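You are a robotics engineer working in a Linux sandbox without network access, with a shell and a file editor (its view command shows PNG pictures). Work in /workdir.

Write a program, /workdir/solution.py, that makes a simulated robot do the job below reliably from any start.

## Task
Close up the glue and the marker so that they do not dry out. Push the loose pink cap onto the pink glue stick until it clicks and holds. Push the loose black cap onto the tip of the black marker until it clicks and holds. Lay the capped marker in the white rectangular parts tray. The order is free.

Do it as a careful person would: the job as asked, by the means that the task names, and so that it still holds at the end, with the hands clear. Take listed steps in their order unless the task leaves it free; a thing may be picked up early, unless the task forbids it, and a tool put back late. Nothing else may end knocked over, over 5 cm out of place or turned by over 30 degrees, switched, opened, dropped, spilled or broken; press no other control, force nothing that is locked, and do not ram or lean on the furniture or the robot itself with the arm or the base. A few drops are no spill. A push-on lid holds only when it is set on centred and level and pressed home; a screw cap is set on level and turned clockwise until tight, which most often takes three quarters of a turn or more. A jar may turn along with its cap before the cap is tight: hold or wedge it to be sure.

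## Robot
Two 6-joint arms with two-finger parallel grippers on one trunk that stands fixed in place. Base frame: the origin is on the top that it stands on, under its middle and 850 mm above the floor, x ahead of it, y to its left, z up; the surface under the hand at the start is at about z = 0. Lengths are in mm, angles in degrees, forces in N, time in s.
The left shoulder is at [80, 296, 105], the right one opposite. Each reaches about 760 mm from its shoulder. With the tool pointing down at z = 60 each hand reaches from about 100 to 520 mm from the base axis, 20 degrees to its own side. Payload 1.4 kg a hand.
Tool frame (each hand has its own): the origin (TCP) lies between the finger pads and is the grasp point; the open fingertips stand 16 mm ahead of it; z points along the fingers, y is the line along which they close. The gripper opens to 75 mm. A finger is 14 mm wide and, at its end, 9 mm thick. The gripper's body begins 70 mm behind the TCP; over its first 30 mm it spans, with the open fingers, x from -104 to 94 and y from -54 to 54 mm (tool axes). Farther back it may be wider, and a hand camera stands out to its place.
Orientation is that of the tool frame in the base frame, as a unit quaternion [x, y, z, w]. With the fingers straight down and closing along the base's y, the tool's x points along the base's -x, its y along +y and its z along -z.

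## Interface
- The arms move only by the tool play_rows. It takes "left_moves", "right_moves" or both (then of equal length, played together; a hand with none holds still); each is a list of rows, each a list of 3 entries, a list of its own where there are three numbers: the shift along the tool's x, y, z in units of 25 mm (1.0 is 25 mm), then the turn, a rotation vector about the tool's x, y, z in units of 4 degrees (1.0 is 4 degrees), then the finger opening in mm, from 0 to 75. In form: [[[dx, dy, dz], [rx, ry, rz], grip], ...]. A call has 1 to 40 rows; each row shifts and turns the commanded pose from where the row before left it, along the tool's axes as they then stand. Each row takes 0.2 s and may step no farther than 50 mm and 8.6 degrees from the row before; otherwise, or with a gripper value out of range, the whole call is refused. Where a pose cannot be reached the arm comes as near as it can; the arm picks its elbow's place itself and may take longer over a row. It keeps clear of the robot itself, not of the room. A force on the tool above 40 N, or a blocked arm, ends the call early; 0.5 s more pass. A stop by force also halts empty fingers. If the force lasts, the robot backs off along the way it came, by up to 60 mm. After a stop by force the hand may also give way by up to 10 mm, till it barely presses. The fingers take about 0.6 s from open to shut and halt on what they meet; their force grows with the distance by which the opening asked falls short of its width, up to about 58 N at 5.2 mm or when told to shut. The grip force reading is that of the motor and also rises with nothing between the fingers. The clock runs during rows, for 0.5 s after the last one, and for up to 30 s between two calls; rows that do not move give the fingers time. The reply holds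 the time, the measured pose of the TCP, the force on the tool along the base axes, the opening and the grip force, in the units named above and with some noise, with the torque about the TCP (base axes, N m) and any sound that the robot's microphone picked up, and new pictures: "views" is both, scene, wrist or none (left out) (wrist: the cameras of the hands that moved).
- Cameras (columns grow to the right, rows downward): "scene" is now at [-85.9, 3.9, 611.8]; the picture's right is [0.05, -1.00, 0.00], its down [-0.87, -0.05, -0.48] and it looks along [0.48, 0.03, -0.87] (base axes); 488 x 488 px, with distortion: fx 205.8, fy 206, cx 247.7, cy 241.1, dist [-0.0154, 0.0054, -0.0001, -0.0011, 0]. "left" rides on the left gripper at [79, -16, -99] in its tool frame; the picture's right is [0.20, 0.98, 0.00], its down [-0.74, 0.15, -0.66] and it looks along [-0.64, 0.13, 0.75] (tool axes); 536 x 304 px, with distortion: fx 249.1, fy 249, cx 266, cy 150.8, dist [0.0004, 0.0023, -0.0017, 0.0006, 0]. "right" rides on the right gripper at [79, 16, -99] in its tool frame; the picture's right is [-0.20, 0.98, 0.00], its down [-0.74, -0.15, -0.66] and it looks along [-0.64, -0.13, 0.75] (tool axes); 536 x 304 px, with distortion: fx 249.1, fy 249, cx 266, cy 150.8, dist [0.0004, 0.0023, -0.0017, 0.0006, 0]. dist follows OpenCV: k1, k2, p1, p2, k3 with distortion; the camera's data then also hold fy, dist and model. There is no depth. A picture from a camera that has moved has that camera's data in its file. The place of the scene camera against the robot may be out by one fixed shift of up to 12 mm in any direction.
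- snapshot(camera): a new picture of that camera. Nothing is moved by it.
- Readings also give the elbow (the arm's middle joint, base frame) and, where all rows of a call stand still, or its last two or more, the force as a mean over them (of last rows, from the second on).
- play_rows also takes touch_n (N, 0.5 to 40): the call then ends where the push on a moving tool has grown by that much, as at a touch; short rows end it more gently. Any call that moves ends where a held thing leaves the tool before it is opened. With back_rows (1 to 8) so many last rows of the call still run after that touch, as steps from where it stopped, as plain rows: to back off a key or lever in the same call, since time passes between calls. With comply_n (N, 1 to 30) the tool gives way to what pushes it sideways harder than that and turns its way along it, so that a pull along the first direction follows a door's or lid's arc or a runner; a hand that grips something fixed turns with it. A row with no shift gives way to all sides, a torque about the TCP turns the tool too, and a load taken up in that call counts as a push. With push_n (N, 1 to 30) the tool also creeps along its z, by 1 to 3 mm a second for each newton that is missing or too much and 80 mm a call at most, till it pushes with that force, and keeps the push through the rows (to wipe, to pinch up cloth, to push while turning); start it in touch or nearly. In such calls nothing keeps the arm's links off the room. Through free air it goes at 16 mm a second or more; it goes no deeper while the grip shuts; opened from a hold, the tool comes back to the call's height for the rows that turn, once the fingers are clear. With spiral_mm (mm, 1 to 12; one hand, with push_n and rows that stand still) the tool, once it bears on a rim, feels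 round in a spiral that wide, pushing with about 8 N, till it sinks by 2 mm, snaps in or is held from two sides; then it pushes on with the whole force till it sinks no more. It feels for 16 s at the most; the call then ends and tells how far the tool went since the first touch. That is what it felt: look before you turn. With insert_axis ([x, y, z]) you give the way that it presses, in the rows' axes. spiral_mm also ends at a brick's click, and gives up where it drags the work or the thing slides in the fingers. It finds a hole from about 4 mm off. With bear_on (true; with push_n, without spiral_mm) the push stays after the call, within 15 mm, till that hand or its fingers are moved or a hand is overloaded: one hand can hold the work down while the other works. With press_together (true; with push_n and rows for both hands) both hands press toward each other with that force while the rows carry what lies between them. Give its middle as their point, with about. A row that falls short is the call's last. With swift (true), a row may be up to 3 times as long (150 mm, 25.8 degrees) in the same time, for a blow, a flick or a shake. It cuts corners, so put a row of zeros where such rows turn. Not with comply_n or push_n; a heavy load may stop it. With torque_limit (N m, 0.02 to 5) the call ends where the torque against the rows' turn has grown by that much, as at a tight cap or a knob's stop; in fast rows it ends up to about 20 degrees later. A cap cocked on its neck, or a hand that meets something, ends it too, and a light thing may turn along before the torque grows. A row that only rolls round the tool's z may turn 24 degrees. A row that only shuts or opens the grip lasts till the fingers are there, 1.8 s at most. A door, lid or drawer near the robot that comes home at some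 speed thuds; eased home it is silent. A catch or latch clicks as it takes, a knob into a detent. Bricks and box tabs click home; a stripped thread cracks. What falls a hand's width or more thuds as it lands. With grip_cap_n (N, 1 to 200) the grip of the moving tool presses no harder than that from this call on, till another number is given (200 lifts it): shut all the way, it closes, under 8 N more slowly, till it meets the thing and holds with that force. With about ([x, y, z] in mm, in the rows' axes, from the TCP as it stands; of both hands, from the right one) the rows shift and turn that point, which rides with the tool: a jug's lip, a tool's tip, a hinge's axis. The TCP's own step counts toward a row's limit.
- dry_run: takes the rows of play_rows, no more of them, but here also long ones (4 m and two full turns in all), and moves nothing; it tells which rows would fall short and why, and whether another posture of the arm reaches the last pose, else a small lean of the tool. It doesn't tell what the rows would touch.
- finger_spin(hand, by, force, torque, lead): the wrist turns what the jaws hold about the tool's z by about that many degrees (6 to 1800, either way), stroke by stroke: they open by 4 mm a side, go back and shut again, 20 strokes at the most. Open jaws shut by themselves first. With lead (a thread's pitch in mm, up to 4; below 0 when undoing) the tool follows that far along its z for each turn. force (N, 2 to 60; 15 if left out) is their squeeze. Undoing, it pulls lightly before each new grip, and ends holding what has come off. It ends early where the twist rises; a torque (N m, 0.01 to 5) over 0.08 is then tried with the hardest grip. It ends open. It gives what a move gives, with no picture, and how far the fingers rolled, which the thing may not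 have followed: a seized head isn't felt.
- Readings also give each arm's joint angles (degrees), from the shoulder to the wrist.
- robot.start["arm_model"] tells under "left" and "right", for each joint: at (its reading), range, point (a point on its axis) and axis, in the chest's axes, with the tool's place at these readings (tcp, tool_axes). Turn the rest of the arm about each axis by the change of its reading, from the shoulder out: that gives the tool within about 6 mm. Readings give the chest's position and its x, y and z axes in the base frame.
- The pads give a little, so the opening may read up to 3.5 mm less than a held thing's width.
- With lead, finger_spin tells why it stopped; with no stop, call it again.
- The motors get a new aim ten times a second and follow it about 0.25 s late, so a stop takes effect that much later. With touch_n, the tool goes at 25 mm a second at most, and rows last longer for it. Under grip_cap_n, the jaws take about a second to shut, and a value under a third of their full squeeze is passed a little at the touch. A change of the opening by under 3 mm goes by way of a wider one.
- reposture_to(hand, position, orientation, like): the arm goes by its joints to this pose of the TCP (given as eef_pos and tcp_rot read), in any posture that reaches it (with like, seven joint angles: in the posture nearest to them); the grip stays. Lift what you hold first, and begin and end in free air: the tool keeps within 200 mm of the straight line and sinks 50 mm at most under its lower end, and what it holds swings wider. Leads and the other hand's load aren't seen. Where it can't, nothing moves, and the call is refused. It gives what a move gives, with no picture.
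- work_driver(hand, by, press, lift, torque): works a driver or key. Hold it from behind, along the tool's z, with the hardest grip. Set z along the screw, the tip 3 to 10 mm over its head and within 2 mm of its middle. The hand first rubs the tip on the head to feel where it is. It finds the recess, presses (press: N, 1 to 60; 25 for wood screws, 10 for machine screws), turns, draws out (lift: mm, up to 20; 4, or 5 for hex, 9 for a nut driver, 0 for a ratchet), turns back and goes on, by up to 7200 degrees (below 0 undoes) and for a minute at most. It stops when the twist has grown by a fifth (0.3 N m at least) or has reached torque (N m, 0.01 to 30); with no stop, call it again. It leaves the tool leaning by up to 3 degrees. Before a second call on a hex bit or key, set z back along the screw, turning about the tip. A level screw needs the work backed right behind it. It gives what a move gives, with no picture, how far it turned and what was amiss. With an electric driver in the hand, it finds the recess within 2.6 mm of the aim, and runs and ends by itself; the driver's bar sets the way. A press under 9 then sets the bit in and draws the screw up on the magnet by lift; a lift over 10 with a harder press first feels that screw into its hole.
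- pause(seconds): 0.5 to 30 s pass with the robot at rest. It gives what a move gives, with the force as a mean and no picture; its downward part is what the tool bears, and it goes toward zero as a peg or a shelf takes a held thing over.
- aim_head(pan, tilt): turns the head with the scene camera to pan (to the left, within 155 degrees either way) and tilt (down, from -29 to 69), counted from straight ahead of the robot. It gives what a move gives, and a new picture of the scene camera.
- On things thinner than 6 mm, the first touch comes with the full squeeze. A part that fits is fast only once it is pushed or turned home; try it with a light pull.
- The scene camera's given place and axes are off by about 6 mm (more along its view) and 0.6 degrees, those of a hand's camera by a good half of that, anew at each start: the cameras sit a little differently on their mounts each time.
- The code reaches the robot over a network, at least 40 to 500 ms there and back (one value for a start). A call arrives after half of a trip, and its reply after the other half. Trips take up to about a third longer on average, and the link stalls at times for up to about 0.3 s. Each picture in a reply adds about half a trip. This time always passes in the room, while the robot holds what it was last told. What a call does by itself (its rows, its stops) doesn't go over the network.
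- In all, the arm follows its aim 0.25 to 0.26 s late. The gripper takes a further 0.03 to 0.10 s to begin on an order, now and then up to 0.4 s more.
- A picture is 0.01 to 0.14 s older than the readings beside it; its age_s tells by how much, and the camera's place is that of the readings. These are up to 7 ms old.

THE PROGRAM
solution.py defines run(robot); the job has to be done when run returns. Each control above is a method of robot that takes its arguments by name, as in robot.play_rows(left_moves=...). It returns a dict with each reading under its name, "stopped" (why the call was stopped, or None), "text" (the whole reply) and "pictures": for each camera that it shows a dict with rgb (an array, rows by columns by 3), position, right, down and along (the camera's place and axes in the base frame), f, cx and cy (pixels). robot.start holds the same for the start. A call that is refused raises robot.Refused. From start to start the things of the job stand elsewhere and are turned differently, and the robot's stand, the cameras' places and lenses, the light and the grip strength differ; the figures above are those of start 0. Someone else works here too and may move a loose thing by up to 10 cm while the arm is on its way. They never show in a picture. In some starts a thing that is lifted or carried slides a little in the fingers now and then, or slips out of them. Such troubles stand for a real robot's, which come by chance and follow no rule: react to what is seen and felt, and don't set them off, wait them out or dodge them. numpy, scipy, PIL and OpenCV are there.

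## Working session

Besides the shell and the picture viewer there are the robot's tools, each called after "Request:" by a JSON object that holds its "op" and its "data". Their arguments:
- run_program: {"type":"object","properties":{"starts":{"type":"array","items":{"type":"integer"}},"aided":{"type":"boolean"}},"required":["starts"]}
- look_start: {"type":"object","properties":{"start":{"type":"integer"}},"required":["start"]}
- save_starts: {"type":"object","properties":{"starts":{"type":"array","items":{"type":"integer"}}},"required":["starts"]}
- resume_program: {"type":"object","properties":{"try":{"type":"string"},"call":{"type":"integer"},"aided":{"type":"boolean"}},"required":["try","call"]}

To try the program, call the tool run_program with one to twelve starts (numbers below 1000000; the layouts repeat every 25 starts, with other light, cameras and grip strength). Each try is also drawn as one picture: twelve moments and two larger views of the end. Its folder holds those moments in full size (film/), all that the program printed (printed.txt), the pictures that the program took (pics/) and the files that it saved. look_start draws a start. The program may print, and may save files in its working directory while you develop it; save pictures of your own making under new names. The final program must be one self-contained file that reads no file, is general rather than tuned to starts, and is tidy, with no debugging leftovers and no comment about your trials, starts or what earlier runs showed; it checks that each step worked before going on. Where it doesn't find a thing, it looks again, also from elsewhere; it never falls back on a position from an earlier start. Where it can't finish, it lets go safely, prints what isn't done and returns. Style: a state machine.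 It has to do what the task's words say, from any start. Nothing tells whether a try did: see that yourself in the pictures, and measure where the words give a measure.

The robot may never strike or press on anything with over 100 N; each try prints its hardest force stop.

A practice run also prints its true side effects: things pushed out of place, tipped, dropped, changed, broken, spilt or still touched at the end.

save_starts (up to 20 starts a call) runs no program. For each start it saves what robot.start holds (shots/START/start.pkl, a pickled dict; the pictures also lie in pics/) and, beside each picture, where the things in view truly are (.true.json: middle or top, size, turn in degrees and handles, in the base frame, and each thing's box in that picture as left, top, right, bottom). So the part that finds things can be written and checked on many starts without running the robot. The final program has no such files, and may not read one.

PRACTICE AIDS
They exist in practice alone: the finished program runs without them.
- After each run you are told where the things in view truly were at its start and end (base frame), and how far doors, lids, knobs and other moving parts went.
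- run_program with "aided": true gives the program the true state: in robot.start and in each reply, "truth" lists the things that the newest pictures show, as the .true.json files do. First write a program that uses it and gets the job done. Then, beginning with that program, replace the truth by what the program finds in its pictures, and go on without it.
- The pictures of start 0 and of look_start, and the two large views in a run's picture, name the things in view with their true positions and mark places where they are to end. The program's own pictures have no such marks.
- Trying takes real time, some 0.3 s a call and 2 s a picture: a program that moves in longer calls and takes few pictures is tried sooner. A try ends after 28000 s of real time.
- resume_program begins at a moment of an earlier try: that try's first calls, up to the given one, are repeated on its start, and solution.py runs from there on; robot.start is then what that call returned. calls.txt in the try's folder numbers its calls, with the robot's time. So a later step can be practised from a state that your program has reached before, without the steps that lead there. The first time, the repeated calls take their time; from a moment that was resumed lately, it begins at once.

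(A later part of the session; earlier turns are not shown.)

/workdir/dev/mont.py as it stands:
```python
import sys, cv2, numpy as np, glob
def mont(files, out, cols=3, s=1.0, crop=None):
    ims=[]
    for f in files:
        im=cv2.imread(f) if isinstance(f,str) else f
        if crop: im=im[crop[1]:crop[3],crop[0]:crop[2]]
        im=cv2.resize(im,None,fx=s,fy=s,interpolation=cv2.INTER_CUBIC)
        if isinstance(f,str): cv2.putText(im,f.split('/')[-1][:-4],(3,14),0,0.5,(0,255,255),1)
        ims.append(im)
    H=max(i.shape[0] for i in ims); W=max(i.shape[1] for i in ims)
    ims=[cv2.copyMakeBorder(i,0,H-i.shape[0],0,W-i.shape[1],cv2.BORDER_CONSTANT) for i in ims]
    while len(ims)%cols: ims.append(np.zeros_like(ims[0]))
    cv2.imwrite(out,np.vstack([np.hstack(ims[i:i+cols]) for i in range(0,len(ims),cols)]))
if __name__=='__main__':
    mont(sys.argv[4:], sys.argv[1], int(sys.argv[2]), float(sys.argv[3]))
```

Request:
{"op": "run_program", "data": {"starts": [9,10,16,17,18,19,20,21], "aided": true}}

```text
start 9: the program ran to its end; ended at 1101 s after 369 calls; force stops 2, the hardest at 42 N; side effects: glue stick/cap is still touched; picture: runs/024_start9/film.png
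truly, at the start (base frame, mm): glue stick middle [320.0, 62.0, 44.0], turned -97.0 degrees; marker middle [290.0, 179.0, 8.0], turned 0.0 degrees; piece tray top [506.0, 122.0, 4.0], turned 168.0 degrees; coffee spoon middle [445.0, 393.0, 93.0], turned -111.0 degrees; marker cap middle [320.0, 241.0, 18.0], turned -90.0 degrees; suction tool middle [525.0, -308.0, 60.0], turned -152.0 degrees; cup lid middle [457.0, 440.0, 120.0], turned -100.0 degrees; lid stopper middle [438.0, 448.0, 132.0], turned to 0.0 degrees (shut 0.0, open 80.0); cup middle [452.0, 432.0, 76.0], turned -100.0 degrees; cup pallet middle [250.0, -305.0, 25.0], turned -90.0 degrees; lid stopper middle [555.0, 429.0, 132.0], turned to 0.0 degrees (shut 0.0, open 80.0); cup lid middle [570.0, 443.0, 120.0], turned -54.0 degrees; stepped puzzle piece middle [411.0, -112.0, 3.0], turned -174.0 degrees; cup middle [573.0, 434.0, 76.0], turned -54.0 degrees; puzzle tray middle [506.0, 122.0, 6.0], turned 168.0 degrees; cup pallet middle [510.0, 494.0, 26.0], turned -90.0 degrees
truly, at the end (base frame, mm): glue stick middle [320.0, 62.0, 44.0], turned -97.0 degrees; marker middle [511.0, 117.0, 12.0], turned 51.0 degrees; piece tray top [506.0, 121.0, 4.0], turned 168.0 degrees; glue cap middle [293.0, 71.0, 164.0], turned -71.0 degrees; L-shaped puzzle piece middle [399.0, -14.0, 3.0], turned -172.0 degrees; coffee spoon middle [445.0, 393.0, 93.0], turned -111.0 degrees; marker cap middle [470.0, 150.0, 14.0], turned 52.0 degrees; lid stopper middle [438.0, 448.0, 132.0], turned to 0.0 degrees (shut 0.0, open 80.0); puzzle tile middle [435.0, -59.0, 3.0], turned -84.0 degrees; cup lid middle [457.0, 440.0, 120.0], turned -100.0 degrees; puzzle tray middle [506.0, 121.0, 6.0], turned 168.0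 degrees; cup middle [452.0, 432.0, 76.0], turned -100.0 degrees; coffee spoon middle [416.0, 577.0, 93.0], turned 128.0 degrees; cup lid middle [451.0, 544.0, 120.0], turned 141.0 degrees; lid stopper middle [460.0, 563.0, 132.0], turned to 0.0 degrees (shut 0.0, open 80.0); puzzle bar middle [579.0, 12.0, 3.0], turned -178.0 degrees
truly, parts that move: lid stopper turns from 0 (shut) to 80 (open) degrees: 0 at the start, 0 to 0 on the way, 0 at the end; lid stopper turns from 0 (shut) to 80 (open) degrees: 0 at the start, 0 to 0 on the way, 0 at the end; lid stopper turns from 0 (shut) to 80 (open) degrees: 0 at the start, 0 to 0 on the way, 0 at the end; lid stopper turns from 0 (shut) to 80 (open) degrees: 0 at the start, 0 to 0 on the way, 0 at the end
PICK: the pink cap is not in the right hand | MEET: a move ended early (stopped in row 3 (r | RECOVER: a move ended early (out of reach) | SLIDE_ON: the pink cap does not line up | MEET: a move ended early (stopped in row 4 (r | MEET: the pink cap is not seen from both side | end TIME

start 10: the program ran to its end; ended at 277 s after 158 calls; force stops 0; side effects: none; picture: runs/024_start10/film.png
truly, at the start (base frame, mm): glue stick middle [162.0, -138.0, 44.0], turned 10.0 degrees; marker middle [290.0, 129.0, 8.0], turned 0.0 degrees; piece tray top [572.0, 100.0, 6.0], turned 20.0 degrees; coffee spoon middle [445.0, 343.0, 93.0], turned -111.0 degrees; lid stopper middle [438.0, 398.0, 132.0], turned to 0.0 degrees (shut 0.0, open 80.0); cup lid middle [457.0, 390.0, 120.0], turned -100.0 degrees; cup middle [452.0, 382.0, 76.0], turned -100.0 degrees; suction tool middle [525.0, -358.0, 60.0], turned -152.0 degrees; lid stopper middle [555.0, 379.0, 132.0], turned to 0.0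 degrees (shut 0.0, open 80.0); marker cap middle [320.0, 191.0, 18.0], turned -90.0 degrees; stepped puzzle piece middle [411.0, -162.0, 3.0], turned -174.0 degrees; cup pallet middle [250.0, -355.0, 25.0], turned -90.0 degrees; cup lid middle [570.0, 393.0, 120.0], turned -54.0 degrees; cup middle [573.0, 384.0, 76.0], turned -54.0 degrees; cup lid middle [451.0, 494.0, 120.0], turned 141.0 degrees; coffee spoon middle [596.0, 352.0, 93.0], turned -67.0 degrees
truly, at the end (base frame, mm): glue stick middle [161.0, -139.0, 44.0], turned 10.0 degrees; marker middle [585.0, 98.0, 15.0], turned 137.0 degrees; piece tray top [572.0, 100.0, 6.0], turned 20.0 degrees; cup pallet middle [250.0, -355.0, 25.0], turned -90.0 degrees; glue cap middle [161.0, -139.0, 85.0], turned -37.0 degrees; lid stopper middle [438.0, 398.0, 132.0], turned to 0.0 degrees (shut 0.0, open 80.0); coffee spoon middle [445.0, 343.0, 93.0], turned -111.0 degrees; cup lid middle [457.0, 390.0, 120.0], turned -100.0 degrees; cup middle [452.0, 382.0, 76.0], turned -100.0 degrees; cup lid middle [451.0, 494.0, 120.0], turned 141.0 degrees; stepped puzzle piece middle [411.0, -162.0, 3.0], turned -174.0 degrees; suction tool middle [525.0, -358.0, 60.0], turned -152.0 degrees; lid stopper middle [555.0, 379.0, 132.0], turned to 0.0 degrees (shut 0.0, open 80.0); puzzle tile middle [435.0, -109.0, 3.0], turned -84.0 degrees; cup pallet middle [510.0, 444.0, 26.0], turned -90.0 degrees; cup lid middle [570.0, 393.0, 120.0], turned -54.0 degrees
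truly, parts that move: lid stopper turns from 0 (shut) to 80 (open) degrees: 0 at the start, 0 to 0 on the way, 0 at the end; lid stopper turns from 0 (shut) to 80 (open) degrees: 0 at the start, 0 to 0 on the way, 0 at the end; lid stopper turns from 0 (shut) to 80 (open) degrees: 0 at the start, 0 to 0 on the way, 0 at the end; lid stopper turns from 0 (shut) to 80 (open) degrees: 0 at the start, 0 to 0 on the way, 0 at the end
end DONE

start 16: the program ran to its end; ended at 325 s after 203 calls; force stops 0; side effects: none; picture: runs/024_start16/film.png
truly, at the start (base frame, mm): glue stick middle [167.0, -6.0, 44.0], turned 172.0 degrees; marker middle [290.0, 179.0, 8.0], turned 0.0 degrees; piece tray top [501.0, 246.0, 4.0], turned 61.0 degrees; coffee spoon middle [445.0, 393.0, 93.0], turned -111.0 degrees; suction tool middle [525.0, -308.0, 60.0], turned -152.0 degrees; marker cap middle [320.0, 241.0, 18.0], turned -90.0 degrees; cup lid middle [457.0, 440.0, 120.0], turned -100.0 degrees; lid stopper middle [438.0, 448.0, 132.0], turned to 0.0 degrees (shut 0.0, open 80.0); cup middle [452.0, 432.0, 76.0], turned -100.0 degrees; puzzle tray middle [501.0, 246.0, 6.0], turned 61.0 degrees; cup pallet middle [250.0, -305.0, 25.0], turned -90.0 degrees; lid stopper middle [555.0, 429.0, 132.0], turned to 0.0 degrees (shut 0.0, open 80.0); cup lid middle [570.0, 443.0, 120.0], turned -54.0 degrees; stepped puzzle piece middle [411.0, -112.0, 3.0], turned -174.0 degrees; cup pallet middle [510.0, 494.0, 26.0], turned -90.0 degrees; cup lid middle [451.0, 544.0, 120.0], turned 141.0 degrees
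truly, at the end (base frame, mm): glue stick middle [167.0, -5.0, 44.0], turned 173.0 degrees; marker middle [508.0, 252.0, 12.0], turned 124.0 degrees; piece tray top [500.0, 247.0, 4.0], turned 61.0 degrees; cup pallet middle [250.0, -305.0, 25.0], turned -90.0 degrees; coffee spoon middle [445.0, 393.0, 93.0], turned -111.0 degrees; lid stopper middle [438.0, 448.0, 132.0], turned to 0.0 degrees (shut 0.0, open 80.0); cup lid middle [457.0, 440.0, 120.0], turned -100.0 degrees; marker cap middle [464.0, 224.0, 12.0], turned -56.0 degrees; cup lid middle [451.0, 544.0, 120.0], turned 141.0 degrees; suction tool middle [525.0, -308.0, 60.0], turned -152.0 degrees; puzzle tray middle [500.0, 247.0, 6.0], turned 61.0 degrees; stepped puzzle piece middle [411.0, -112.0, 3.0], turned -174.0 degrees; glue cap middle [167.0, -5.0, 85.0], turned -52.0 degrees; lid stopper middle [555.0, 429.0, 132.0], turned to 0.0 degrees (shut 0.0, open 80.0); cup pallet middle [510.0, 494.0, 26.0], turned -90.0 degrees; cup lid middle [570.0, 443.0, 120.0], turned -54.0 degrees
truly, parts that move: lid stopper turns from 0 (shut) to 80 (open) degrees: 0 at the start, 0 to 0 on the way, 0 at the end; lid stopper turns from 0 (shut) to 80 (open) degrees: 0 at the start, 0 to 0 on the way, 0 at the end; lid stopper turns from 0 (shut) to 80 (open) degrees: 0 at the start, 0 to 0 on the way, 0 at the end; lid stopper turns from 0 (shut) to 80 (open) degrees: 0 at the start, 0 to 0 on the way, 0 at the end
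end DONE

start 17: the program ran to its end; ended at 459 s after 304 calls; force stops 0; side effects: none; picture: runs/024_start17/film.png
truly, at the start (base frame, mm): glue stick middle [345.0, 61.0, 44.0], turned -18.0 degrees; marker middle [290.0, 129.0, 8.0], turned 0.0 degrees; piece tray top [452.0, 220.0, 6.0], turned -33.0 degrees; coffee spoon middle [445.0, 343.0, 93.0], turned -111.0 degrees; lid stopper middle [438.0, 398.0, 132.0], turned to 0.0 degrees (shut 0.0, open 80.0); cup lid middle [457.0, 390.0, 120.0], turned -100.0 degrees; cup middle [452.0, 382.0, 76.0], turned -100.0 degrees; suction tool middle [525.0, -358.0, 60.0], turned -152.0 degrees; puzzle tray middle [452.0, 220.0, 8.0], turned -33.0 degrees; marker cap middle [320.0, 191.0, 18.0], turned -90.0 degrees; lid stopper middle [555.0, 379.0, 132.0], turned to 0.0 degrees (shut 0.0, open 80.0); stepped puzzle piece middle [411.0, -162.0, 3.0], turned -174.0 degrees; cup pallet middle [250.0, -355.0, 25.0], turned -90.0 degrees; cup lid middle [570.0, 393.0, 120.0], turned -54.0 degrees; cup middle [573.0, 384.0, 76.0], turned -54.0 degrees; cup lid middle [451.0, 494.0, 120.0], turned 141.0 degrees
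truly, at the end (base frame, mm): glue stick middle [346.0, 62.0, 44.0], turned -18.0 degrees; marker middle [466.0, 211.0, 14.0], turned 85.0 degrees; piece tray top [452.0, 220.0, 6.0], turned -33.0 degrees; cup pallet middle [250.0, -355.0, 25.0], turned -90.0 degrees; lid stopper middle [438.0, 398.0, 132.0], turned to 0.0 degrees (shut 0.0, open 80.0); coffee spoon middle [445.0, 343.0, 93.0], turned -111.0 degrees; cup lid middle [457.0, 390.0, 120.0], turned -100.0 degrees; cup middle [452.0, 382.0, 76.0], turned -100.0 degrees; marker cap middle [414.0, 217.0, 14.0], turned -94.0 degrees; cup lid middle [451.0, 494.0, 120.0], turned 141.0 degrees; stepped puzzle piece middle [411.0, -162.0, 3.0], turned -174.0 degrees; lid stopper middle [460.0, 513.0, 132.0], turned to 0.0 degrees (shut 0.0, open 80.0); cup middle [446.0, 502.0, 76.0], turned 141.0 degrees; glue cap middle [346.0, 62.0, 85.0], turned 25.0 degrees; puzzle tray middle [452.0, 220.0, 8.0], turned -33.0 degrees; suction tool middle [525.0, -358.0, 60.0], turned -152.0 degrees
truly, parts that move: lid stopper turns from 0 (shut) to 80 (open) degrees: 0 at the start, 0 to 0 on the way, 0 at the end; lid stopper turns from 0 (shut) to 80 (open) degrees: 0 at the start, 0 to 0 on the way, 0 at the end; lid stopper turns from 0 (shut) to 80 (open) degrees: 0 at the start, 0 to 0 on the way, 0 at the end; lid stopper turns from 0 (shut) to 80 (open) degrees: 0 at the start, 0 to 0 on the way, 0 at the end
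MEET: a move ended early (stopped in row 10 ( | RECOVER: the marker is not in the left hand | end DONE

start 18: the program ran to its end; ended at 304 s after 180 calls; force stops 0; side effects: none; picture: runs/024_start18/film.png
truly, at the start (base frame, mm): glue stick middle [202.0, -58.0, 44.0], turned -109.0 degrees; marker middle [290.0, 129.0, 8.0], turned 0.0 degrees; piece tray top [557.0, 170.0, 6.0], turned 81.0 degrees; coffee spoon middle [445.0, 343.0, 93.0], turned -111.0 degrees; marker cap middle [320.0, 191.0, 18.0], turned -90.0 degrees; suction tool middle [525.0, -358.0, 60.0], turned -152.0 degrees; cup lid middle [457.0, 390.0, 120.0], turned -100.0 degrees; stepped puzzle piece middle [411.0, -162.0, 3.0], turned -174.0 degrees; lid stopper middle [438.0, 398.0, 132.0], turned to 0.0 degrees (shut 0.0, open 80.0); cup pallet middle [250.0, -355.0, 25.0], turned -90.0 degrees; cup middle [452.0, 382.0, 76.0], turned -100.0 degrees; puzzle tray middle [557.0, 170.0, 8.0], turned 81.0 degrees; glue cap middle [270.0, -140.0, 19.0], turned -90.0 degrees; puzzle tile middle [435.0, -109.0, 3.0], turned -84.0 degrees; lid stopper middle [555.0, 379.0, 132.0], turned to 0.0 degrees (shut 0.0, open 80.0); cup lid middle [570.0, 393.0, 120.0], turned -54.0 degrees
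truly, at the end (base frame, mm): glue stick middle [203.0, -57.0, 44.0], turned -109.0 degrees; marker middle [548.0, 161.0, 13.0], turned 23.0 degrees; piece tray top [557.0, 170.0, 6.0], turned 81.0 degrees; cup pallet middle [250.0, -355.0, 25.0], turned -90.0 degrees; coffee spoon middle [445.0, 343.0, 93.0], turned -111.0 degrees; lid stopper middle [438.0, 398.0, 132.0], turned to 0.0 degrees (shut 0.0, open 80.0); cup lid middle [457.0, 390.0, 120.0], turned -100.0 degrees; cup middle [452.0, 382.0, 76.0], turned -100.0 degrees; cup lid middle [451.0, 494.0, 120.0], turned 141.0 degrees; glue cap middle [203.0, -57.0, 85.0], turned -72.0 degrees; lid stopper middle [460.0, 513.0, 132.0], turned to 0.0 degrees (shut 0.0, open 80.0); stepped puzzle piece middle [411.0, -162.0, 3.0], turned -174.0 degrees; suction tool middle [525.0, -358.0, 60.0], turned -152.0 degrees; lid stopper middle [555.0, 379.0, 132.0], turned to 0.0 degrees (shut 0.0, open 80.0); cup pallet middle [510.0, 444.0, 26.0], turned -90.0 degrees; cup lid middle [570.0, 393.0, 120.0], turned -54.0 degrees
truly, parts that move: lid stopper turns from 0 (shut) to 80 (open) degrees: 0 at the start, 0 to 0 on the way, 0 at the end; lid stopper turns from 0 (shut) to 80 (open) degrees: 0 at the start, 0 to 0 on the way, 0 at the end; lid stopper turns from 0 (shut) to 80 (open) degrees: 0 at the start, 0 to 0 on the way, 0 at the end; lid stopper turns from 0 (shut) to 80 (open) degrees: 0 at the start, 0 to 0 on the way, 0 at the end
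end DONE

start 19: the program ran to its end; ended at 374 s after 213 calls; force stops 0; side effects: none; picture: runs/024_start19/film.png
truly, at the start (base frame, mm): glue stick middle [309.0, -183.0, 44.0], turned 3.0 degrees; marker middle [290.0, 129.0, 8.0], turned 0.0 degrees; piece tray top [407.0, 51.0, 6.0], turned -138.0 degrees; coffee spoon middle [445.0, 343.0, 93.0], turned -111.0 degrees; marker cap middle [320.0, 191.0, 18.0], turned -90.0 degrees; suction tool middle [525.0, -358.0, 60.0], turned -152.0 degrees; cup lid middle [457.0, 390.0, 120.0], turned -100.0 degrees; stepped puzzle piece middle [411.0, -162.0, 3.0], turned -174.0 degrees; lid stopper middle [438.0, 398.0, 132.0], turned to 0.0 degrees (shut 0.0, open 80.0); cup pallet middle [250.0, -355.0, 25.0], turned -90.0 degrees; cup middle [452.0, 382.0, 76.0], turned -100.0 degrees; puzzle tray middle [407.0, 51.0, 8.0], turned -138.0 degrees; lid stopper middle [555.0, 379.0, 132.0], turned to 0.0 degrees (shut 0.0, open 80.0); puzzle tile middle [435.0, -109.0, 3.0], turned -84.0 degrees; glue cap middle [270.0, -140.0, 19.0], turned -90.0 degrees; coffee spoon middle [596.0, 352.0, 93.0], turned -67.0 degrees
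truly, at the end (base frame, mm): glue stick middle [312.0, -181.0, 44.0], turned 3.0 degrees; marker middle [416.0, 38.0, 14.0], turned 103.0 degrees; piece tray top [407.0, 51.0, 6.0], turned -138.0 degrees; cup pallet middle [250.0, -355.0, 25.0], turned -90.0 degrees; glue cap middle [312.0, -181.0, 85.0], turned -51.0 degrees; coffee spoon middle [445.0, 343.0, 93.0], turned -111.0 degrees; lid stopper middle [438.0, 398.0, 132.0], turned to 0.0 degrees (shut 0.0, open 80.0); cup lid middle [457.0, 390.0, 120.0], turned -100.0 degrees; cup middle [452.0, 382.0, 76.0], turned -100.0 degrees; cup lid middle [451.0, 494.0, 120.0], turned 141.0 degrees; lid stopper middle [460.0, 513.0, 132.0], turned to 0.0 degrees (shut 0.0, open 80.0); stepped puzzle piece middle [411.0, -162.0, 3.0], turned -174.0 degrees; suction tool middle [525.0, -358.0, 60.0], turned -152.0 degrees; lid stopper middle [555.0, 379.0, 132.0], turned to 0.0 degrees (shut 0.0, open 80.0); cup pallet middle [510.0, 444.0, 26.0], turned -90.0 degrees; cup lid middle [570.0, 393.0, 120.0], turned -54.0 degrees
truly, parts that move: lid stopper turns from 0 (shut) to 80 (open) degrees: 0 at the start, 0 to 0 on the way, 0 at the end; lid stopper turns from 0 (shut) to 80 (open) degrees: 0 at the start, 0 to 0 on the way, 0 at the end; lid stopper turns from 0 (shut) to 80 (open) degrees: 0 at the start, 0 to 0 on the way, 0 at the end; lid stopper turns from 0 (shut) to 80 (open) degrees: 0 at the start, 0 to 0 on the way, 0 at the end
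end DONE

start 20: the program ran to its end; ended at 328 s after 212 calls; force stops 0; side effects: none; picture: runs/024_start20/film.png
truly, at the start (base frame, mm): glue stick middle [279.0, -244.0, 44.0], turned -14.0 degrees; marker middle [290.0, 79.0, 8.0], turned 0.0 degrees; piece tray top [539.0, 11.0, 4.0], turned 80.0 degrees; coffee spoon middle [445.0, 293.0, 93.0], turned -111.0 degrees; lid stopper middle [438.0, 348.0, 132.0], turned to 0.0 degrees (shut 0.0, open 80.0); cup lid middle [457.0, 340.0, 120.0], turned -100.0 degrees; cup middle [452.0, 332.0, 76.0], turned -100.0 degrees; stepped puzzle piece middle [411.0, -212.0, 3.0], turned -174.0 degrees; cup lid middle [451.0, 444.0, 120.0], turned 141.0 degrees; lid stopper middle [555.0, 329.0, 132.0], turned to 0.0 degrees (shut 0.0, open 80.0); cup middle [446.0, 452.0, 76.0], turned 141.0 degrees; lid stopper middle [460.0, 463.0, 132.0], turned to 0.0 degrees (shut 0.0, open 80.0); cup lid middle [570.0, 343.0, 120.0], turned -54.0 degrees; suction tool middle [525.0, -408.0, 60.0], turned -152.0 degrees; coffee spoon middle [416.0, 477.0, 93.0], turned 128.0 degrees; cup pallet middle [510.0, 394.0, 26.0], turned -90.0 degrees
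truly, at the end (base frame, mm): glue stick middle [280.0, -243.0, 44.0], turned -14.0 degrees; marker middle [545.0, 15.0, 12.0], turned 144.0 degrees; piece tray top [536.0, 13.0, 4.0], turned 80.0 degrees; glue cap middle [280.0, -243.0, 85.0], turned -3.0 degrees; cup pallet middle [250.0, -405.0, 25.0], turned -90.0 degrees; lid stopper middle [438.0, 348.0, 132.0], turned to 0.0 degrees (shut 0.0, open 80.0); coffee spoon middle [445.0, 293.0, 93.0], turned -111.0 degrees; cup lid middle [457.0, 340.0, 120.0], turned -100.0 degrees; cup middle [452.0, 332.0, 76.0], turned -100.0 degrees; cup lid middle [451.0, 444.0, 120.0], turned 141.0 degrees; lid stopper middle [460.0, 463.0, 132.0], turned to 0.0 degrees (shut 0.0, open 80.0); cup middle [446.0, 452.0, 76.0], turned 141.0 degrees; stepped puzzle piece middle [411.0, -212.0, 3.0], turned -174.0 degrees; puzzle tile middle [435.0, -159.0, 3.0], turned -84.0 degrees; suction tool middle [525.0, -408.0, 60.0], turned -152.0 degrees; L-shaped puzzle piece middle [399.0, -114.0, 3.0], turned -172.0 degrees
truly, parts that move: lid stopper turns from 0 (shut) to 80 (open) degrees: 0 at the start, 0 to 0 on the way, 0 at the end; lid stopper turns from 0 (shut) to 80 (open) degrees: 0 at the start, 0 to 0 on the way, 0 at the end; lid stopper turns from 0 (shut) to 80 (open) degrees: 0 at the start, 0 to 0 on the way, 0 at the end; lid stopper turns from 0 (shut) to 80 (open) degrees: 0 at the start, 0 to 0 on the way, 0 at the end
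end DONE

start 21: the program ran to its end; ended at 319 s after 211 calls; force stops 0; side effects: none; picture: runs/024_start21/film.png
truly, at the start (base frame, mm): glue stick middle [238.0, 4.0, 44.0], turned -104.0 degrees; marker middle [290.0, 129.0, 8.0], turned 0.0 degrees; piece tray top [488.0, 0.0, 4.0], turned 98.0 degrees; coffee spoon middle [445.0, 343.0, 93.0], turned -111.0 degrees; marker cap middle [320.0, 191.0, 18.0], turned -90.0 degrees; suction tool middle [525.0, -358.0, 60.0], turned -152.0 degrees; cup lid middle [457.0, 390.0, 120.0], turned -100.0 degrees; stepped puzzle piece middle [411.0, -162.0, 3.0], turned -174.0 degrees; lid stopper middle [438.0, 398.0, 132.0], turned to 0.0 degrees (shut 0.0, open 80.0); cup pallet middle [250.0, -355.0, 25.0], turned -90.0 degrees; cup middle [452.0, 382.0, 76.0], turned -100.0 degrees; puzzle tile middle [435.0, -109.0, 3.0], turned -84.0 degrees; lid stopper middle [555.0, 379.0, 132.0], turned to 0.0 degrees (shut 0.0, open 80.0); glue cap middle [270.0, -140.0, 19.0], turned -90.0 degrees; coffee spoon middle [596.0, 352.0, 93.0], turned -67.0 degrees; cup lid middle [570.0, 393.0, 120.0], turned -54.0 degrees
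truly, at the end (base frame, mm): glue stick middle [238.0, 5.0, 44.0], turned -104.0 degrees; marker middle [485.0, -5.0, 12.0], turned -22.0 degrees; piece tray top [488.0, 0.0, 4.0], turned 98.0 degrees; cup pallet middle [250.0, -355.0, 25.0], turned -90.0 degrees; lid stopper middle [438.0, 398.0, 132.0], turned to 0.0 degrees (shut 0.0, open 80.0); coffee spoon middle [445.0, 343.0, 93.0], turned -111.0 degrees; cup lid middle [457.0, 390.0, 120.0], turned -100.0 degrees; cup middle [452.0, 382.0, 76.0], turned -100.0 degrees; cup lid middle [451.0, 494.0, 120.0], turned 141.0 degrees; lid stopper middle [460.0, 513.0, 132.0], turned to 0.0 degrees (shut 0.0, open 80.0); stepped puzzle piece middle [411.0, -162.0, 3.0], turned -174.0 degrees; suction tool middle [525.0, -358.0, 60.0], turned -152.0 degrees; glue cap middle [238.0, 5.0, 85.0], turned -37.0 degrees; lid stopper middle [555.0, 379.0, 132.0], turned to 0.0 degrees (shut 0.0, open 80.0); cup pallet middle [510.0, 444.0, 26.0], turned -90.0 degrees; cup lid middle [570.0, 393.0, 120.0], turned -54.0 degrees
truly, parts that move: lid stopper turns from 0 (shut) to 80 (open) degrees: 0 at the start, 0 to 0 on the way, 0 at the end; lid stopper turns from 0 (shut) to 80 (open) degrees: 0 at the start, 0 to 0 on the way, 0 at the end; lid stopper turns from 0 (shut) to 80 (open) degrees: 0 at the start, 0 to 0 on the way, 0 at the end; lid stopper turns from 0 (shut) to 80 (open) degrees: 0 at the start, 0 to 0 on the way, 0 at the end
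end DONE
```

```bash
cd /workdir/dev; python tr.py 024 9 | cut -c1-700; echo ------; python tr.py 024 17 | cut -c1-500 | head -24
```

```text
PREPARE SU | scene [(black cap,1.01,[312,245,18]),(pink cap,1,[263,-91,18]),(glue stick,0.88,[309,63,44]),(marker,0.78,[279,181,8],[0,1,0])] CH | plan [(0.88,marker,left),(0.81,black cap,right)]
PICK #3 l0:90/113 CH | plan [(0.97,black cap,right)]
PICK #10 r0:97/29 CH
MEET | plan 0.55 [([388.,-5.,106.]),([375.,-89.,177.])] [36,100] #13 l1:80/103 r0:86/25 r1:86/75 l0:1.00/19
SLIDE_ON #18 l1:83/60 r0:97/28 r1:91/67 l0:69/25
PRESS | ! 151.3 None [heard: snap] #19 l1:79/57 r0:93/28 r1:94/66 l0:76/28 HA CH
LAY | plan 0.9 [479. 131. 28.] | spare 8.6 #22 l0:72/138 l1:91/189 CH | reach [right,left] | plan [(1,pink cap,right)]
PICK | PICK: the pink cap is not in the right hand #27 r0:67/51
RECOVER SU | scene [(pink cap,1,[164,-80,18]),(glue stick,0.99,[309,63,44]),(capped marker,0.87,[499,124,8],[-0.8,0.7,0])] CH
EXAMINE | hollow 37 37 1.21 | hollow 39 0.0 0.85 #39 r0:1.00/76 CH | reach [right,left] | plan [(0.39,pink cap,right)]
PICK #43 r0:98/53 CH
MEET | plan 0.34 [([284.,83.,106.]),([309.,57.,159.])] [67] | ! 448.1 row 3 (right hand): the force on the tool passed its limit at 40 N  (hand on the other arm); | MEET: a move ended early (row 3 (right hand): the force on the tool passed its limit at 40 N  (hand  #51 r0:85/45 l1:74/92 r1:70/62 l0:02/1
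RECOVER | RECOVER: a move ended early (out of reach)
RECOVER SU | scene [(capped marker,0.89,[500,124,8],[-0.8,0.6,0]),(glue stick,0.88,[309,63,44]),] CH
MEET | plan 0.3 [([312.,96.,93.]),([303.,60.,159.])] [69]
SET_DOWN | plan 0.68 [262. 8. 20.]
RECOVER SU | scene [(glue stick,0.98,[309,63,44]),(capped marker,0.86,[499,124,8],[-0.8,0.7,0]),(pink cap,0.86,[242,21,12],[0.5,-0.9,0])] CH
EXAMINE | hollow 61 37 1.08 | hollow 63 0.0 0.83 #63 r0:1.00/76 CH | reach [right,left] | plan [(0.74,pink cap,right)]
PICK #67 r0:98/54 CH
MEET | plan 0.36 [([293.,90.,106.]),([307.,56.,161.])] [67] #72 r0:87/48 l1:84/134 r1:70/33 l0:1.00/18
SLIDE_ON | SLIDE_ON: the pink cap does not line up #84 r0:79/44 l1:84/120 r1:89/41 l0:55/12
RECOVER SU | scene [(glue stick,0.99,[309,63,44]),(capped marker,0.91,[499,125,8],[-0.8,0.6,0]),] CH
MEET | plan 0.42 [([305.,95.,103.]),([306.,60.,162.])] [66] | ! 824.3 row 4 (right hand): the force on the tool passed its limit at 42 N  (hand on the other arm); | MEET: a move ended early (row 4 (right hand): the force on the tool passed its limit at 42 N  (hand  #86 r0:75/41 l1:57/104 r1:60/54 l0:37/19
RECOVER SU | scene [(glue stick,0.98,[309,63,44]),(capped marker,0.91,[500,124,8],[-0.8,0.6,0]),] CH
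MEET | plan 0.53 [([288.,89.,92.]),([309.,57.,162.])] [62]
SET_DOWN | plan 0.7 [264. 11. 19.]
RECOVER SU | scene [(pink cap,1.02,[262,14,18]),(glue stick,0.98,[309,63,44]),(capped marker,0.87,[499,124,8],[-0.8,0.7,0])] CH
EXAMINE | hollow 96 37 1.15 | hollow 98 0.0 0.84 #98 r0:1.00/76 CH | reach [right,left] | plan [(0.74,pink cap,right)]
PICK #102 r0:98/55 CH
MEET | plan 0.38 [([292.,91.,103.]),([309.,56.,162.])] [67] | MEET: the pink cap is not seen from both sides #112 r0:96/54 l1:84/153 r1:41/36 l0:12/6
RECOVER SU | scene [(glue stick,0.98,[309,63,44]),(capped marker,0.91,[500,124,8],[-0.8,0.6,0]),] CH
MEET | plan 0.32 [([312.,93.,114.]),([303.,59.,161.])] [69] | end TIME
------

PREPARE SU | scene [(pink cap,1,[266,-142,18]),(black cap,0.95,[313,190,18]),(marker,0.87,[283,127,8],[-0,1,0]),(glue stick,0.76,[336,60,44])] CH | plan [(0.68,marker,left),(1,black cap,right)]
PICK #3 l0:90/115 CH | plan [(1,black cap,right)]
PICK #8 r0:1.00/33 CH
MEET | plan 0.74 [([297.,-59.,87.]),([191.,-43.,124.])] [28,103] | ! 80.7 row 10 (left hand): the held thing left the tool; the commanded pose is now the measured one  | MEET: a move ended early (row 10 (left hand): the held thing left the tool; the commanded pose is no
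RECOVER | RECOVER: the marker is not in the left hand
RECOVER SU | scene [(pink cap,1.11,[266,-142,18]),(glue stick,0.84,[336,60,44]),(marker,0.65,[329,337,8],[-0.9,-0.5,-0])] CH | plan [(0.66,marker,left)]
PICK #13 l0:86/107 CH
MEET | plan 0.64 [([385.,-24.,129.]),([276.,-19.,145.])] [28,105] #16 l1:76/96 r0:97/34 r1:77/65 l0:1.00/23
SLIDE_ON #24 l1:78/57 r0:1.00/35 r1:94/46 l0:85/29
PRESS | ! 205.8 None [heard: snap] #25 l1:89/62 r0:1.00/24 r1:96/53 l0:76/19 HA CH
LAY | plan 0.94 [423. 223. 26.] | spare -1.2 #28 l0:71/136 l1:92/184 CH | reach [right,left] | plan [(1,pink cap,right)]
PICK #33 r0:98/50 CH
MEET | plan 1.0 [([238.,76.,138.]),([335.,57.,165.])] [31] #35 r0:1.00/51 l1:85/155 r1:65/74 l0:1.00/46
SLIDE_ON #58 r0:85/45 l1:87/109 r1:70/60 l0:93/42
PRESS | ! 441.4 None [heard: snap] #59 r0:84/43 l1:94/118 r1:86/71 l0:1.00/43 HA CH
RECOVER SU | scene [(capped glue stick,0.98,[342,62,52]),(capped marker,0.91,[458,212,8],[-1,0.1,0])] CH | end DONE
```

View /workdir/runs/024_start9/film.png

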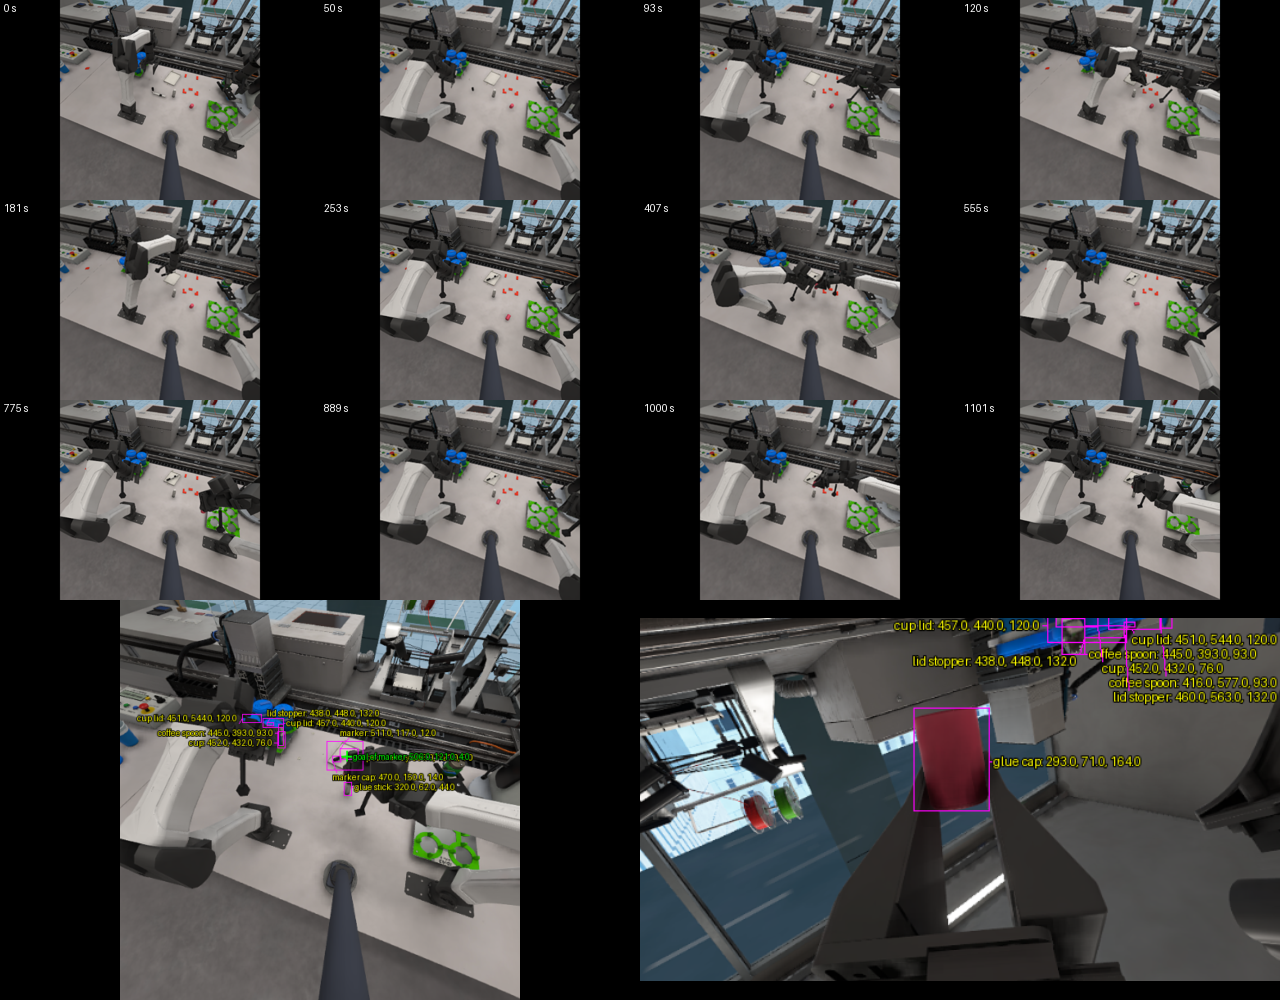

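```bash
cd /workdir/dev; python tr.py 024 9 43 52 v | cut -c1-1500; grep -n "fit 4[4-9]\|fit 5[01]\|fit 8[56]" ../runs/024_start9/trace.txt | cut -c1-220; cat sim.py; cat rf.py | head -40; cat lg.py
```

```text
 | #43 r0:98/53 CH
MEET | plan 0.34 [([284.,83.,106.]),([309.,57.,159.])] [67] | #44 r0:98/51 l1:88/125 r1:50/50 l0:15/2 | #45 r0:98/51 l1:88/125 r1:50/50 l0:15/2 | M[100.4 44. 16.3] | #46 r0:92/48 l1:46/72 r1:59/56 l0:03/1 | #47 r0:92/48 l1:46/72 r1:59/56 l0:03/1 | M[86.6 31.6 10.9] | #48 r0:92/49 l1:85/125 r1:66/62 l0:11/3 | #49 r0:92/49 l1:85/125 r1:66/62 l0:11/3 | M[94.6 43.1 5.4] | #50 r0:85/45 l1:74/92 r1:70/62 l0:02/1 | #51 r0:85/45 l1:74/92 r1:70/62 l0:02/1 | M[107.8 37.9 11. ] | ! 448.1 row 3 (right hand): the force on the tool passed its limit at 40 N  (hand on the other arm); | MEET: a move ended early (row 3 (right hand): the force on the tool passed its limit at 40 N  (hand 
RECOVER | RECOVER: a move ended early (out of reach)
RECOVER SU | scene [(capped marker,0.89,[500,124,8],[-0.8,0.6,0]),(glue stick,0.88,[309,63,44]),(tray,0.88,[492,123,6])] CH
MEET | plan 0.3 [([312.,96.,93.]),([303.,60.,159.])] [69]
SET_DOWN | plan 0.68 [262. 8. 20.] l1.7/0.4 l1.2/1.6 l1.6/1.1 l1.0/0.8 l0.8/0.9 l0.9/1.7 l2.6/4.6 l4.3/6.0
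RECOVER SU | scene [(glue stick,0.98,[309,63,44]),(tray,0.88,[492,123,6]),(capped marker,0.86,[499,124,8],[-0.8,0.7,0]),(pink cap,0.86,[242,21,12],[0.5,-0.9,0])] CH
EXAMINE | #52 r0:25/19
123:  fit 44 ['pink cap', 'glue stick'] 45 r0:0.98/51 l1:0.88/125 r1:0.50/50 l0:0.15/2 l[-12.7  10.2  -8.9   2.8  -0.2   1. ] r[ -5.4  12.6 -26.   -3.7   6.9  -1.2] 8.0s
124:  fit 45 ['pink cap', 'glue stick'] 45 r0:0.98/51 l1:0.88/125 r1:0.50/50 l0:0.15/2 l[-12.7  10.2  -8.9   2.8  -0.2   1. ] r[ -5.4  12.6 -26.   -3.7   6.9  -1.2] 8.1s
126:  fit 46 ['pink cap', 'glue stick'] 45 r0:0.92/48 l1:0.46/72 r1:0.59/56 l0:0.03/1 l[ 0.5 11.  -0.   5.1  3.1 -2. ] r[-42.3  -5.6 -24.8  -5.1  -9.1   1.5] 8.0s
127:  fit 47 ['pink cap', 'glue stick'] 45 r0:0.92/48 l1:0.46/72 r1:0.59/56 l0:0.03/1 l[ 0.5 11.  -0.   5.1  3.1 -2. ] r[-42.3  -5.6 -24.8  -5.1  -9.1   1.5] 8.3s
129:  fit 48 ['pink cap', 'glue stick'] 45 r0:0.92/49 l1:0.85/125 r1:0.66/62 l0:0.11/3 l[ 4.8 10.  -8.2  2.7  0.1  1.9] r[-35.  -17.7 -13.4  -4.3  -4.1  -1. ] 9.6s
130:  fit 49 ['pink cap', 'glue stick'] 45 r0:0.92/49 l1:0.85/125 r1:0.66/62 l0:0.11/3 l[ 4.8 10.  -8.2  2.7  0.1  1.9] r[-35.  -17.7 -13.4  -4.3  -4.1  -1. ] 7.4s
132:  fit 50 ['pink cap', 'glue stick'] 20 r0:0.85/45 l1:0.74/92 r1:0.70/62 l0:0.02/1 l[ 17.2  13.4 -15.    0.6  -3.5   0.2] r[-35.8 -26.9 -12.   -1.5   2.9   1.6] 5.0s
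133:  fit 51 ['pink cap', 'glue stick'] 20 r0:0.85/45 l1:0.74/92 r1:0.70/62 l0:0.02/1 l[ 17.2  13.4 -15.    0.6  -3.5   0.2] r[-35.8 -26.9 -12.   -1.5   2.9   1.6] 4.5s
222:  fit 85 ['pink cap', 'glue stick'] 45 r0:0.75/41 l1:0.57/104 r1:0.60/54 l0:0.37/19 l[ 0.5 -7.1  2.1 14.8  2.4 -5. ] r[ -7.5 -32.5  -6.5 -13.9   5.9   5.9] 8.2s
223:  fit 86 ['pink cap', 'glue stick'] 45 r0:0.75/41 l1:0.57/104 r1:0.60/54 l0:0.37/19 l[ 0.5 -7.1  2.1 14.8  2.4 -5. ] r[ -7.5 -32.5  -6.5 -13.9   5.9   5.9] 7.6s
from tools import *
class FakeRobot:
    def __init__(s,start): s.start=start
NAMES={GLUE:'glue stick',GLUE_CAP:'glue cap',MARKER:'marker',MARKER_CAP:'marker cap',TRAY:'puzzle tray'}
def setpose(rig,h,T,op=None):
    rig.reply=dict(rig.reply); rig.reply[h+'_eef_pos']=T[:3,3]; rig.reply[h+'_tcp_rot']=Rotation.from_matrix(T[:3,:3]).as_quat(); rig.command[h]=T
    if op is not None: rig.reply[h+'_opening']=op
def world(k):
    s=pickle.load(open(f'/workdir/shots/{k}/start.pkl','rb')); rig=Rig(FakeRobot(s))
    for h in HANDS: rig.mounts[h]=mkview(s,h).mount
    T={x['name']:x for x in json.load(open(f'/workdir/shots/{k}/pics/000_scene.true.json'))['things']}
    m=np.array(T['marker']['centre']); things={MARKER:lying(MARKER,m,90.)}
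    things[MARKER_CAP]=Thing(MARKER_CAP,offset((m+(30,62,0))*(1,1,0))); things[GLUE_CAP]=Thing(GLUE_CAP,offset((m+(-20,-269,0))*(1,1,0)))
    things[GLUE]=Thing(GLUE,offset(np.array(T['glue stick']['centre'])*(1,1,0)))
    P=Planner(rig,things,Clutter()); v=View(s['pictures']['scene'])
    arms=[P.arm(h,rig.tool(h)) for h in HANDS]
    hid=np.any([v.covered(a,LINK+15)|v.covered(b,14) for a,b in arms],axis=0)|v.covered(STAND,18)
    S=Sight(v,hid); things[TRAY]=S.find(TRAY)[0][1]; P.clutter.update(S,things.values())
    return rig,things,P,S,T
# refit: python rf.py RUN n n n [d=doubt]  -> /tmp/a.png
from tools import *
run=glob.glob(f'/workdir/runs/{sys.argv[1]}*')[0]; k={}; ims=[]
for a in sys.argv[2:]:
    if a=="full": k["full"]=1; continue
    if a.startswith('d='): k['doubt']=float(a[2:]); continue
    d=loadfit(f'{run}/fit{int(a):03d}.pkl'); F=refit(d,**k)
    o=' '.join('%s%d:%.2f/%d'%(h[0],t,s,F.count[h,t]) for (h,t),s in F.support.items())+' '+' '.join('%s%s'%(h[0],e.round(1)) for h,e in F.errors.items())
    if len(F.views)==2: c,b=F.placed[:2]; o+=f' mouth {carry(inverse(b.pose),c.point(0)).round(1)} {angle_between(c.axis,b.axis):.1f}'
    print(a,o)
    for v in range(len(F.views)):
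        im=drawfit(F,v,*((1,(536,304)) if k.get("full") else (2,(230,200)))); cv2.putText(im,f'{a} {F.views[v].hand}',(3,14),0,.5,(0,255,255)); ims.append(im)
while len(ims)%3 and len(ims)>3: ims.append(0*ims[0])
cv2.imwrite('/tmp/a.png',np.vstack([np.hstack(ims[i:i+3]) for i in range(0,len(ims),3)]))
# python lg.py RUN_startS hand t0 t1
from tools import *
L=pickle.load(open(glob.glob(f'/workdir/runs/{sys.argv[1]}')[0]+'/log.pkl','rb')); h=sys.argv[2]
for r,c,hs in L:
    if float(sys.argv[3])<=r['time_s']<=float(sys.argv[4]) and h in hs:
        T=tool_of(r,h); print(r['time_s'],T[:3,3].round(1),'cmd-',(c[h][:3,3]-T[:3,3]).round(1),'F',r[h+'_wrist_force'],'op',r[h+'_opening'],'z',T[:3,2].round(2),r.get('heard',''))
```

```bash
cd /workdir/dev; cat tools.py | head -50; python rf.py 024_start9 full 44 85 72
```

```text
import sys, glob, pickle, json, time
sys.path.insert(0, '/workdir/dev')
from mont import mont
src = ''.join(open(f).read() for f in sorted(glob.glob('/workdir/src/*.py')))
exec(compile(src, 'sol', 'exec'))
np.set_printoptions(precision=2, suppress=True, linewidth=170)
def tool_of(r, h): return frame(Rotation.from_quat(r[h+'_tcp_rot']).as_matrix(), r[h+'_eef_pos'])
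def mkview(r, h, mount=None): return View(r['pictures'][h], h, tool_of(r, h), mount, r[h+'_opening'])
def truth(r, name):
    for th in r.get('truth', []):
        if th['name'] == name: return th
def drawfit(F, v, s=3, size=None, gamma=0.8):
    view = F.views[v]; allp = []
    for (vv, t), (points, edges, normals, w) in F.found.items():
        if vv != v or not len(points): continue
        px = view.project(carry(F.placed[t].pose, points), F._eye(F.tools, v))
        good = (np.abs(((px-edges)*normals).sum(1)) < 1.1) & (w > .2)
        allp += list(zip(px, good))
    P = np.array([a[0] for a in allp]) if allp else np.array([[268, 152.]])
    c = (P.min(0)+P.max(0))/2 if size != (536,304) else np.array([268,152.])
    wh = np.array(size if size else np.ptp(P, axis=0)+30).astype(int)
    o = np.round(c-wh/2).astype(int)
    im = cv2.copyMakeBorder((255*(view.rgb[..., ::-1]/255)**gamma).astype(np.uint8), 300, 300, 300, 300, 0)[o[1]+300:o[1]+300+wh[1], o[0]+300:o[0]+300+wh[0]]
    im = cv2.resize(im, None, fx=s, fy=s, interpolation=cv2.INTER_CUBIC)
    for p, g in allp:
        cv2.circle(im, tuple(int(round(a)) for a in (p-o+.5)*s-.5), 1, (0, 255, 0) if g else (255, 0, 0), -1)
    return im
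SHAPES={s.name:s for s in (GLUE,GLUE_CAP,MARKER,MARKER_CAP,CLOSED_GLUE,CLOSED_MARKER,TRAY)}
def loadfit(f):
    d=pickle.load(open(f,'rb'))
    mk=lambda l:[Thing(SHAPES[n],p,h) for n,p,h in l]
    d['views']=[View(v,v['hand'],v['tool'],v['mount'],v['opening']) for v in d['views']]
    for k in ('things','out','others'): d[k]=mk(d[k])
    return d
def refit(d,**k): return Fit(d['views'],d['things'],k.get('doubt',d['doubt']),d['errors'],d['others'])
def zoom(view,centre,size,s=6,lo=None,hi=None):
    im=cv2.getRectSubPix(view.rgb,tuple(size),tuple(map(float,centre)))[...,::-1]
    lo=np.percentile(im,2) if lo is None else lo; hi=np.percentile(im,99.8) if hi is None else hi
    return cv2.resize(((im-lo)/(hi-lo)*255).clip(0,255).astype(np.uint8),None,fx=s,fy=s,interpolation=cv2.INTER_CUBIC)
44 r0:0.98/51 l1:0.88/125 r1:0.50/50 l0:0.15/2 l[-12.7  10.2  -8.9   2.8  -0.2   1. ] r[ -5.4  12.6 -26.   -3.7   6.9  -1.2] mouth [ -6.8  43.5 100.4] 16.3
85 r0:0.75/41 l1:0.57/104 r1:0.60/54 l0:0.37/19 l[ 0.5 -7.1  2.1 14.8  2.4 -5. ] r[ -7.5 -32.5  -6.5 -13.9   5.9   5.9] mouth [-47.2 -25.6 111.8] 13.9
72 r0:0.87/48 l1:0.84/134 r1:0.70/33 l0:1.00/18 l[  1.1   9.7 -12.1  -0.7  -1.4  -1.6] r[-5.8 -7.6  0.1  4.5 -1.5  1.9] mouth [ -4.8  11.6 105. ] 6.5
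```

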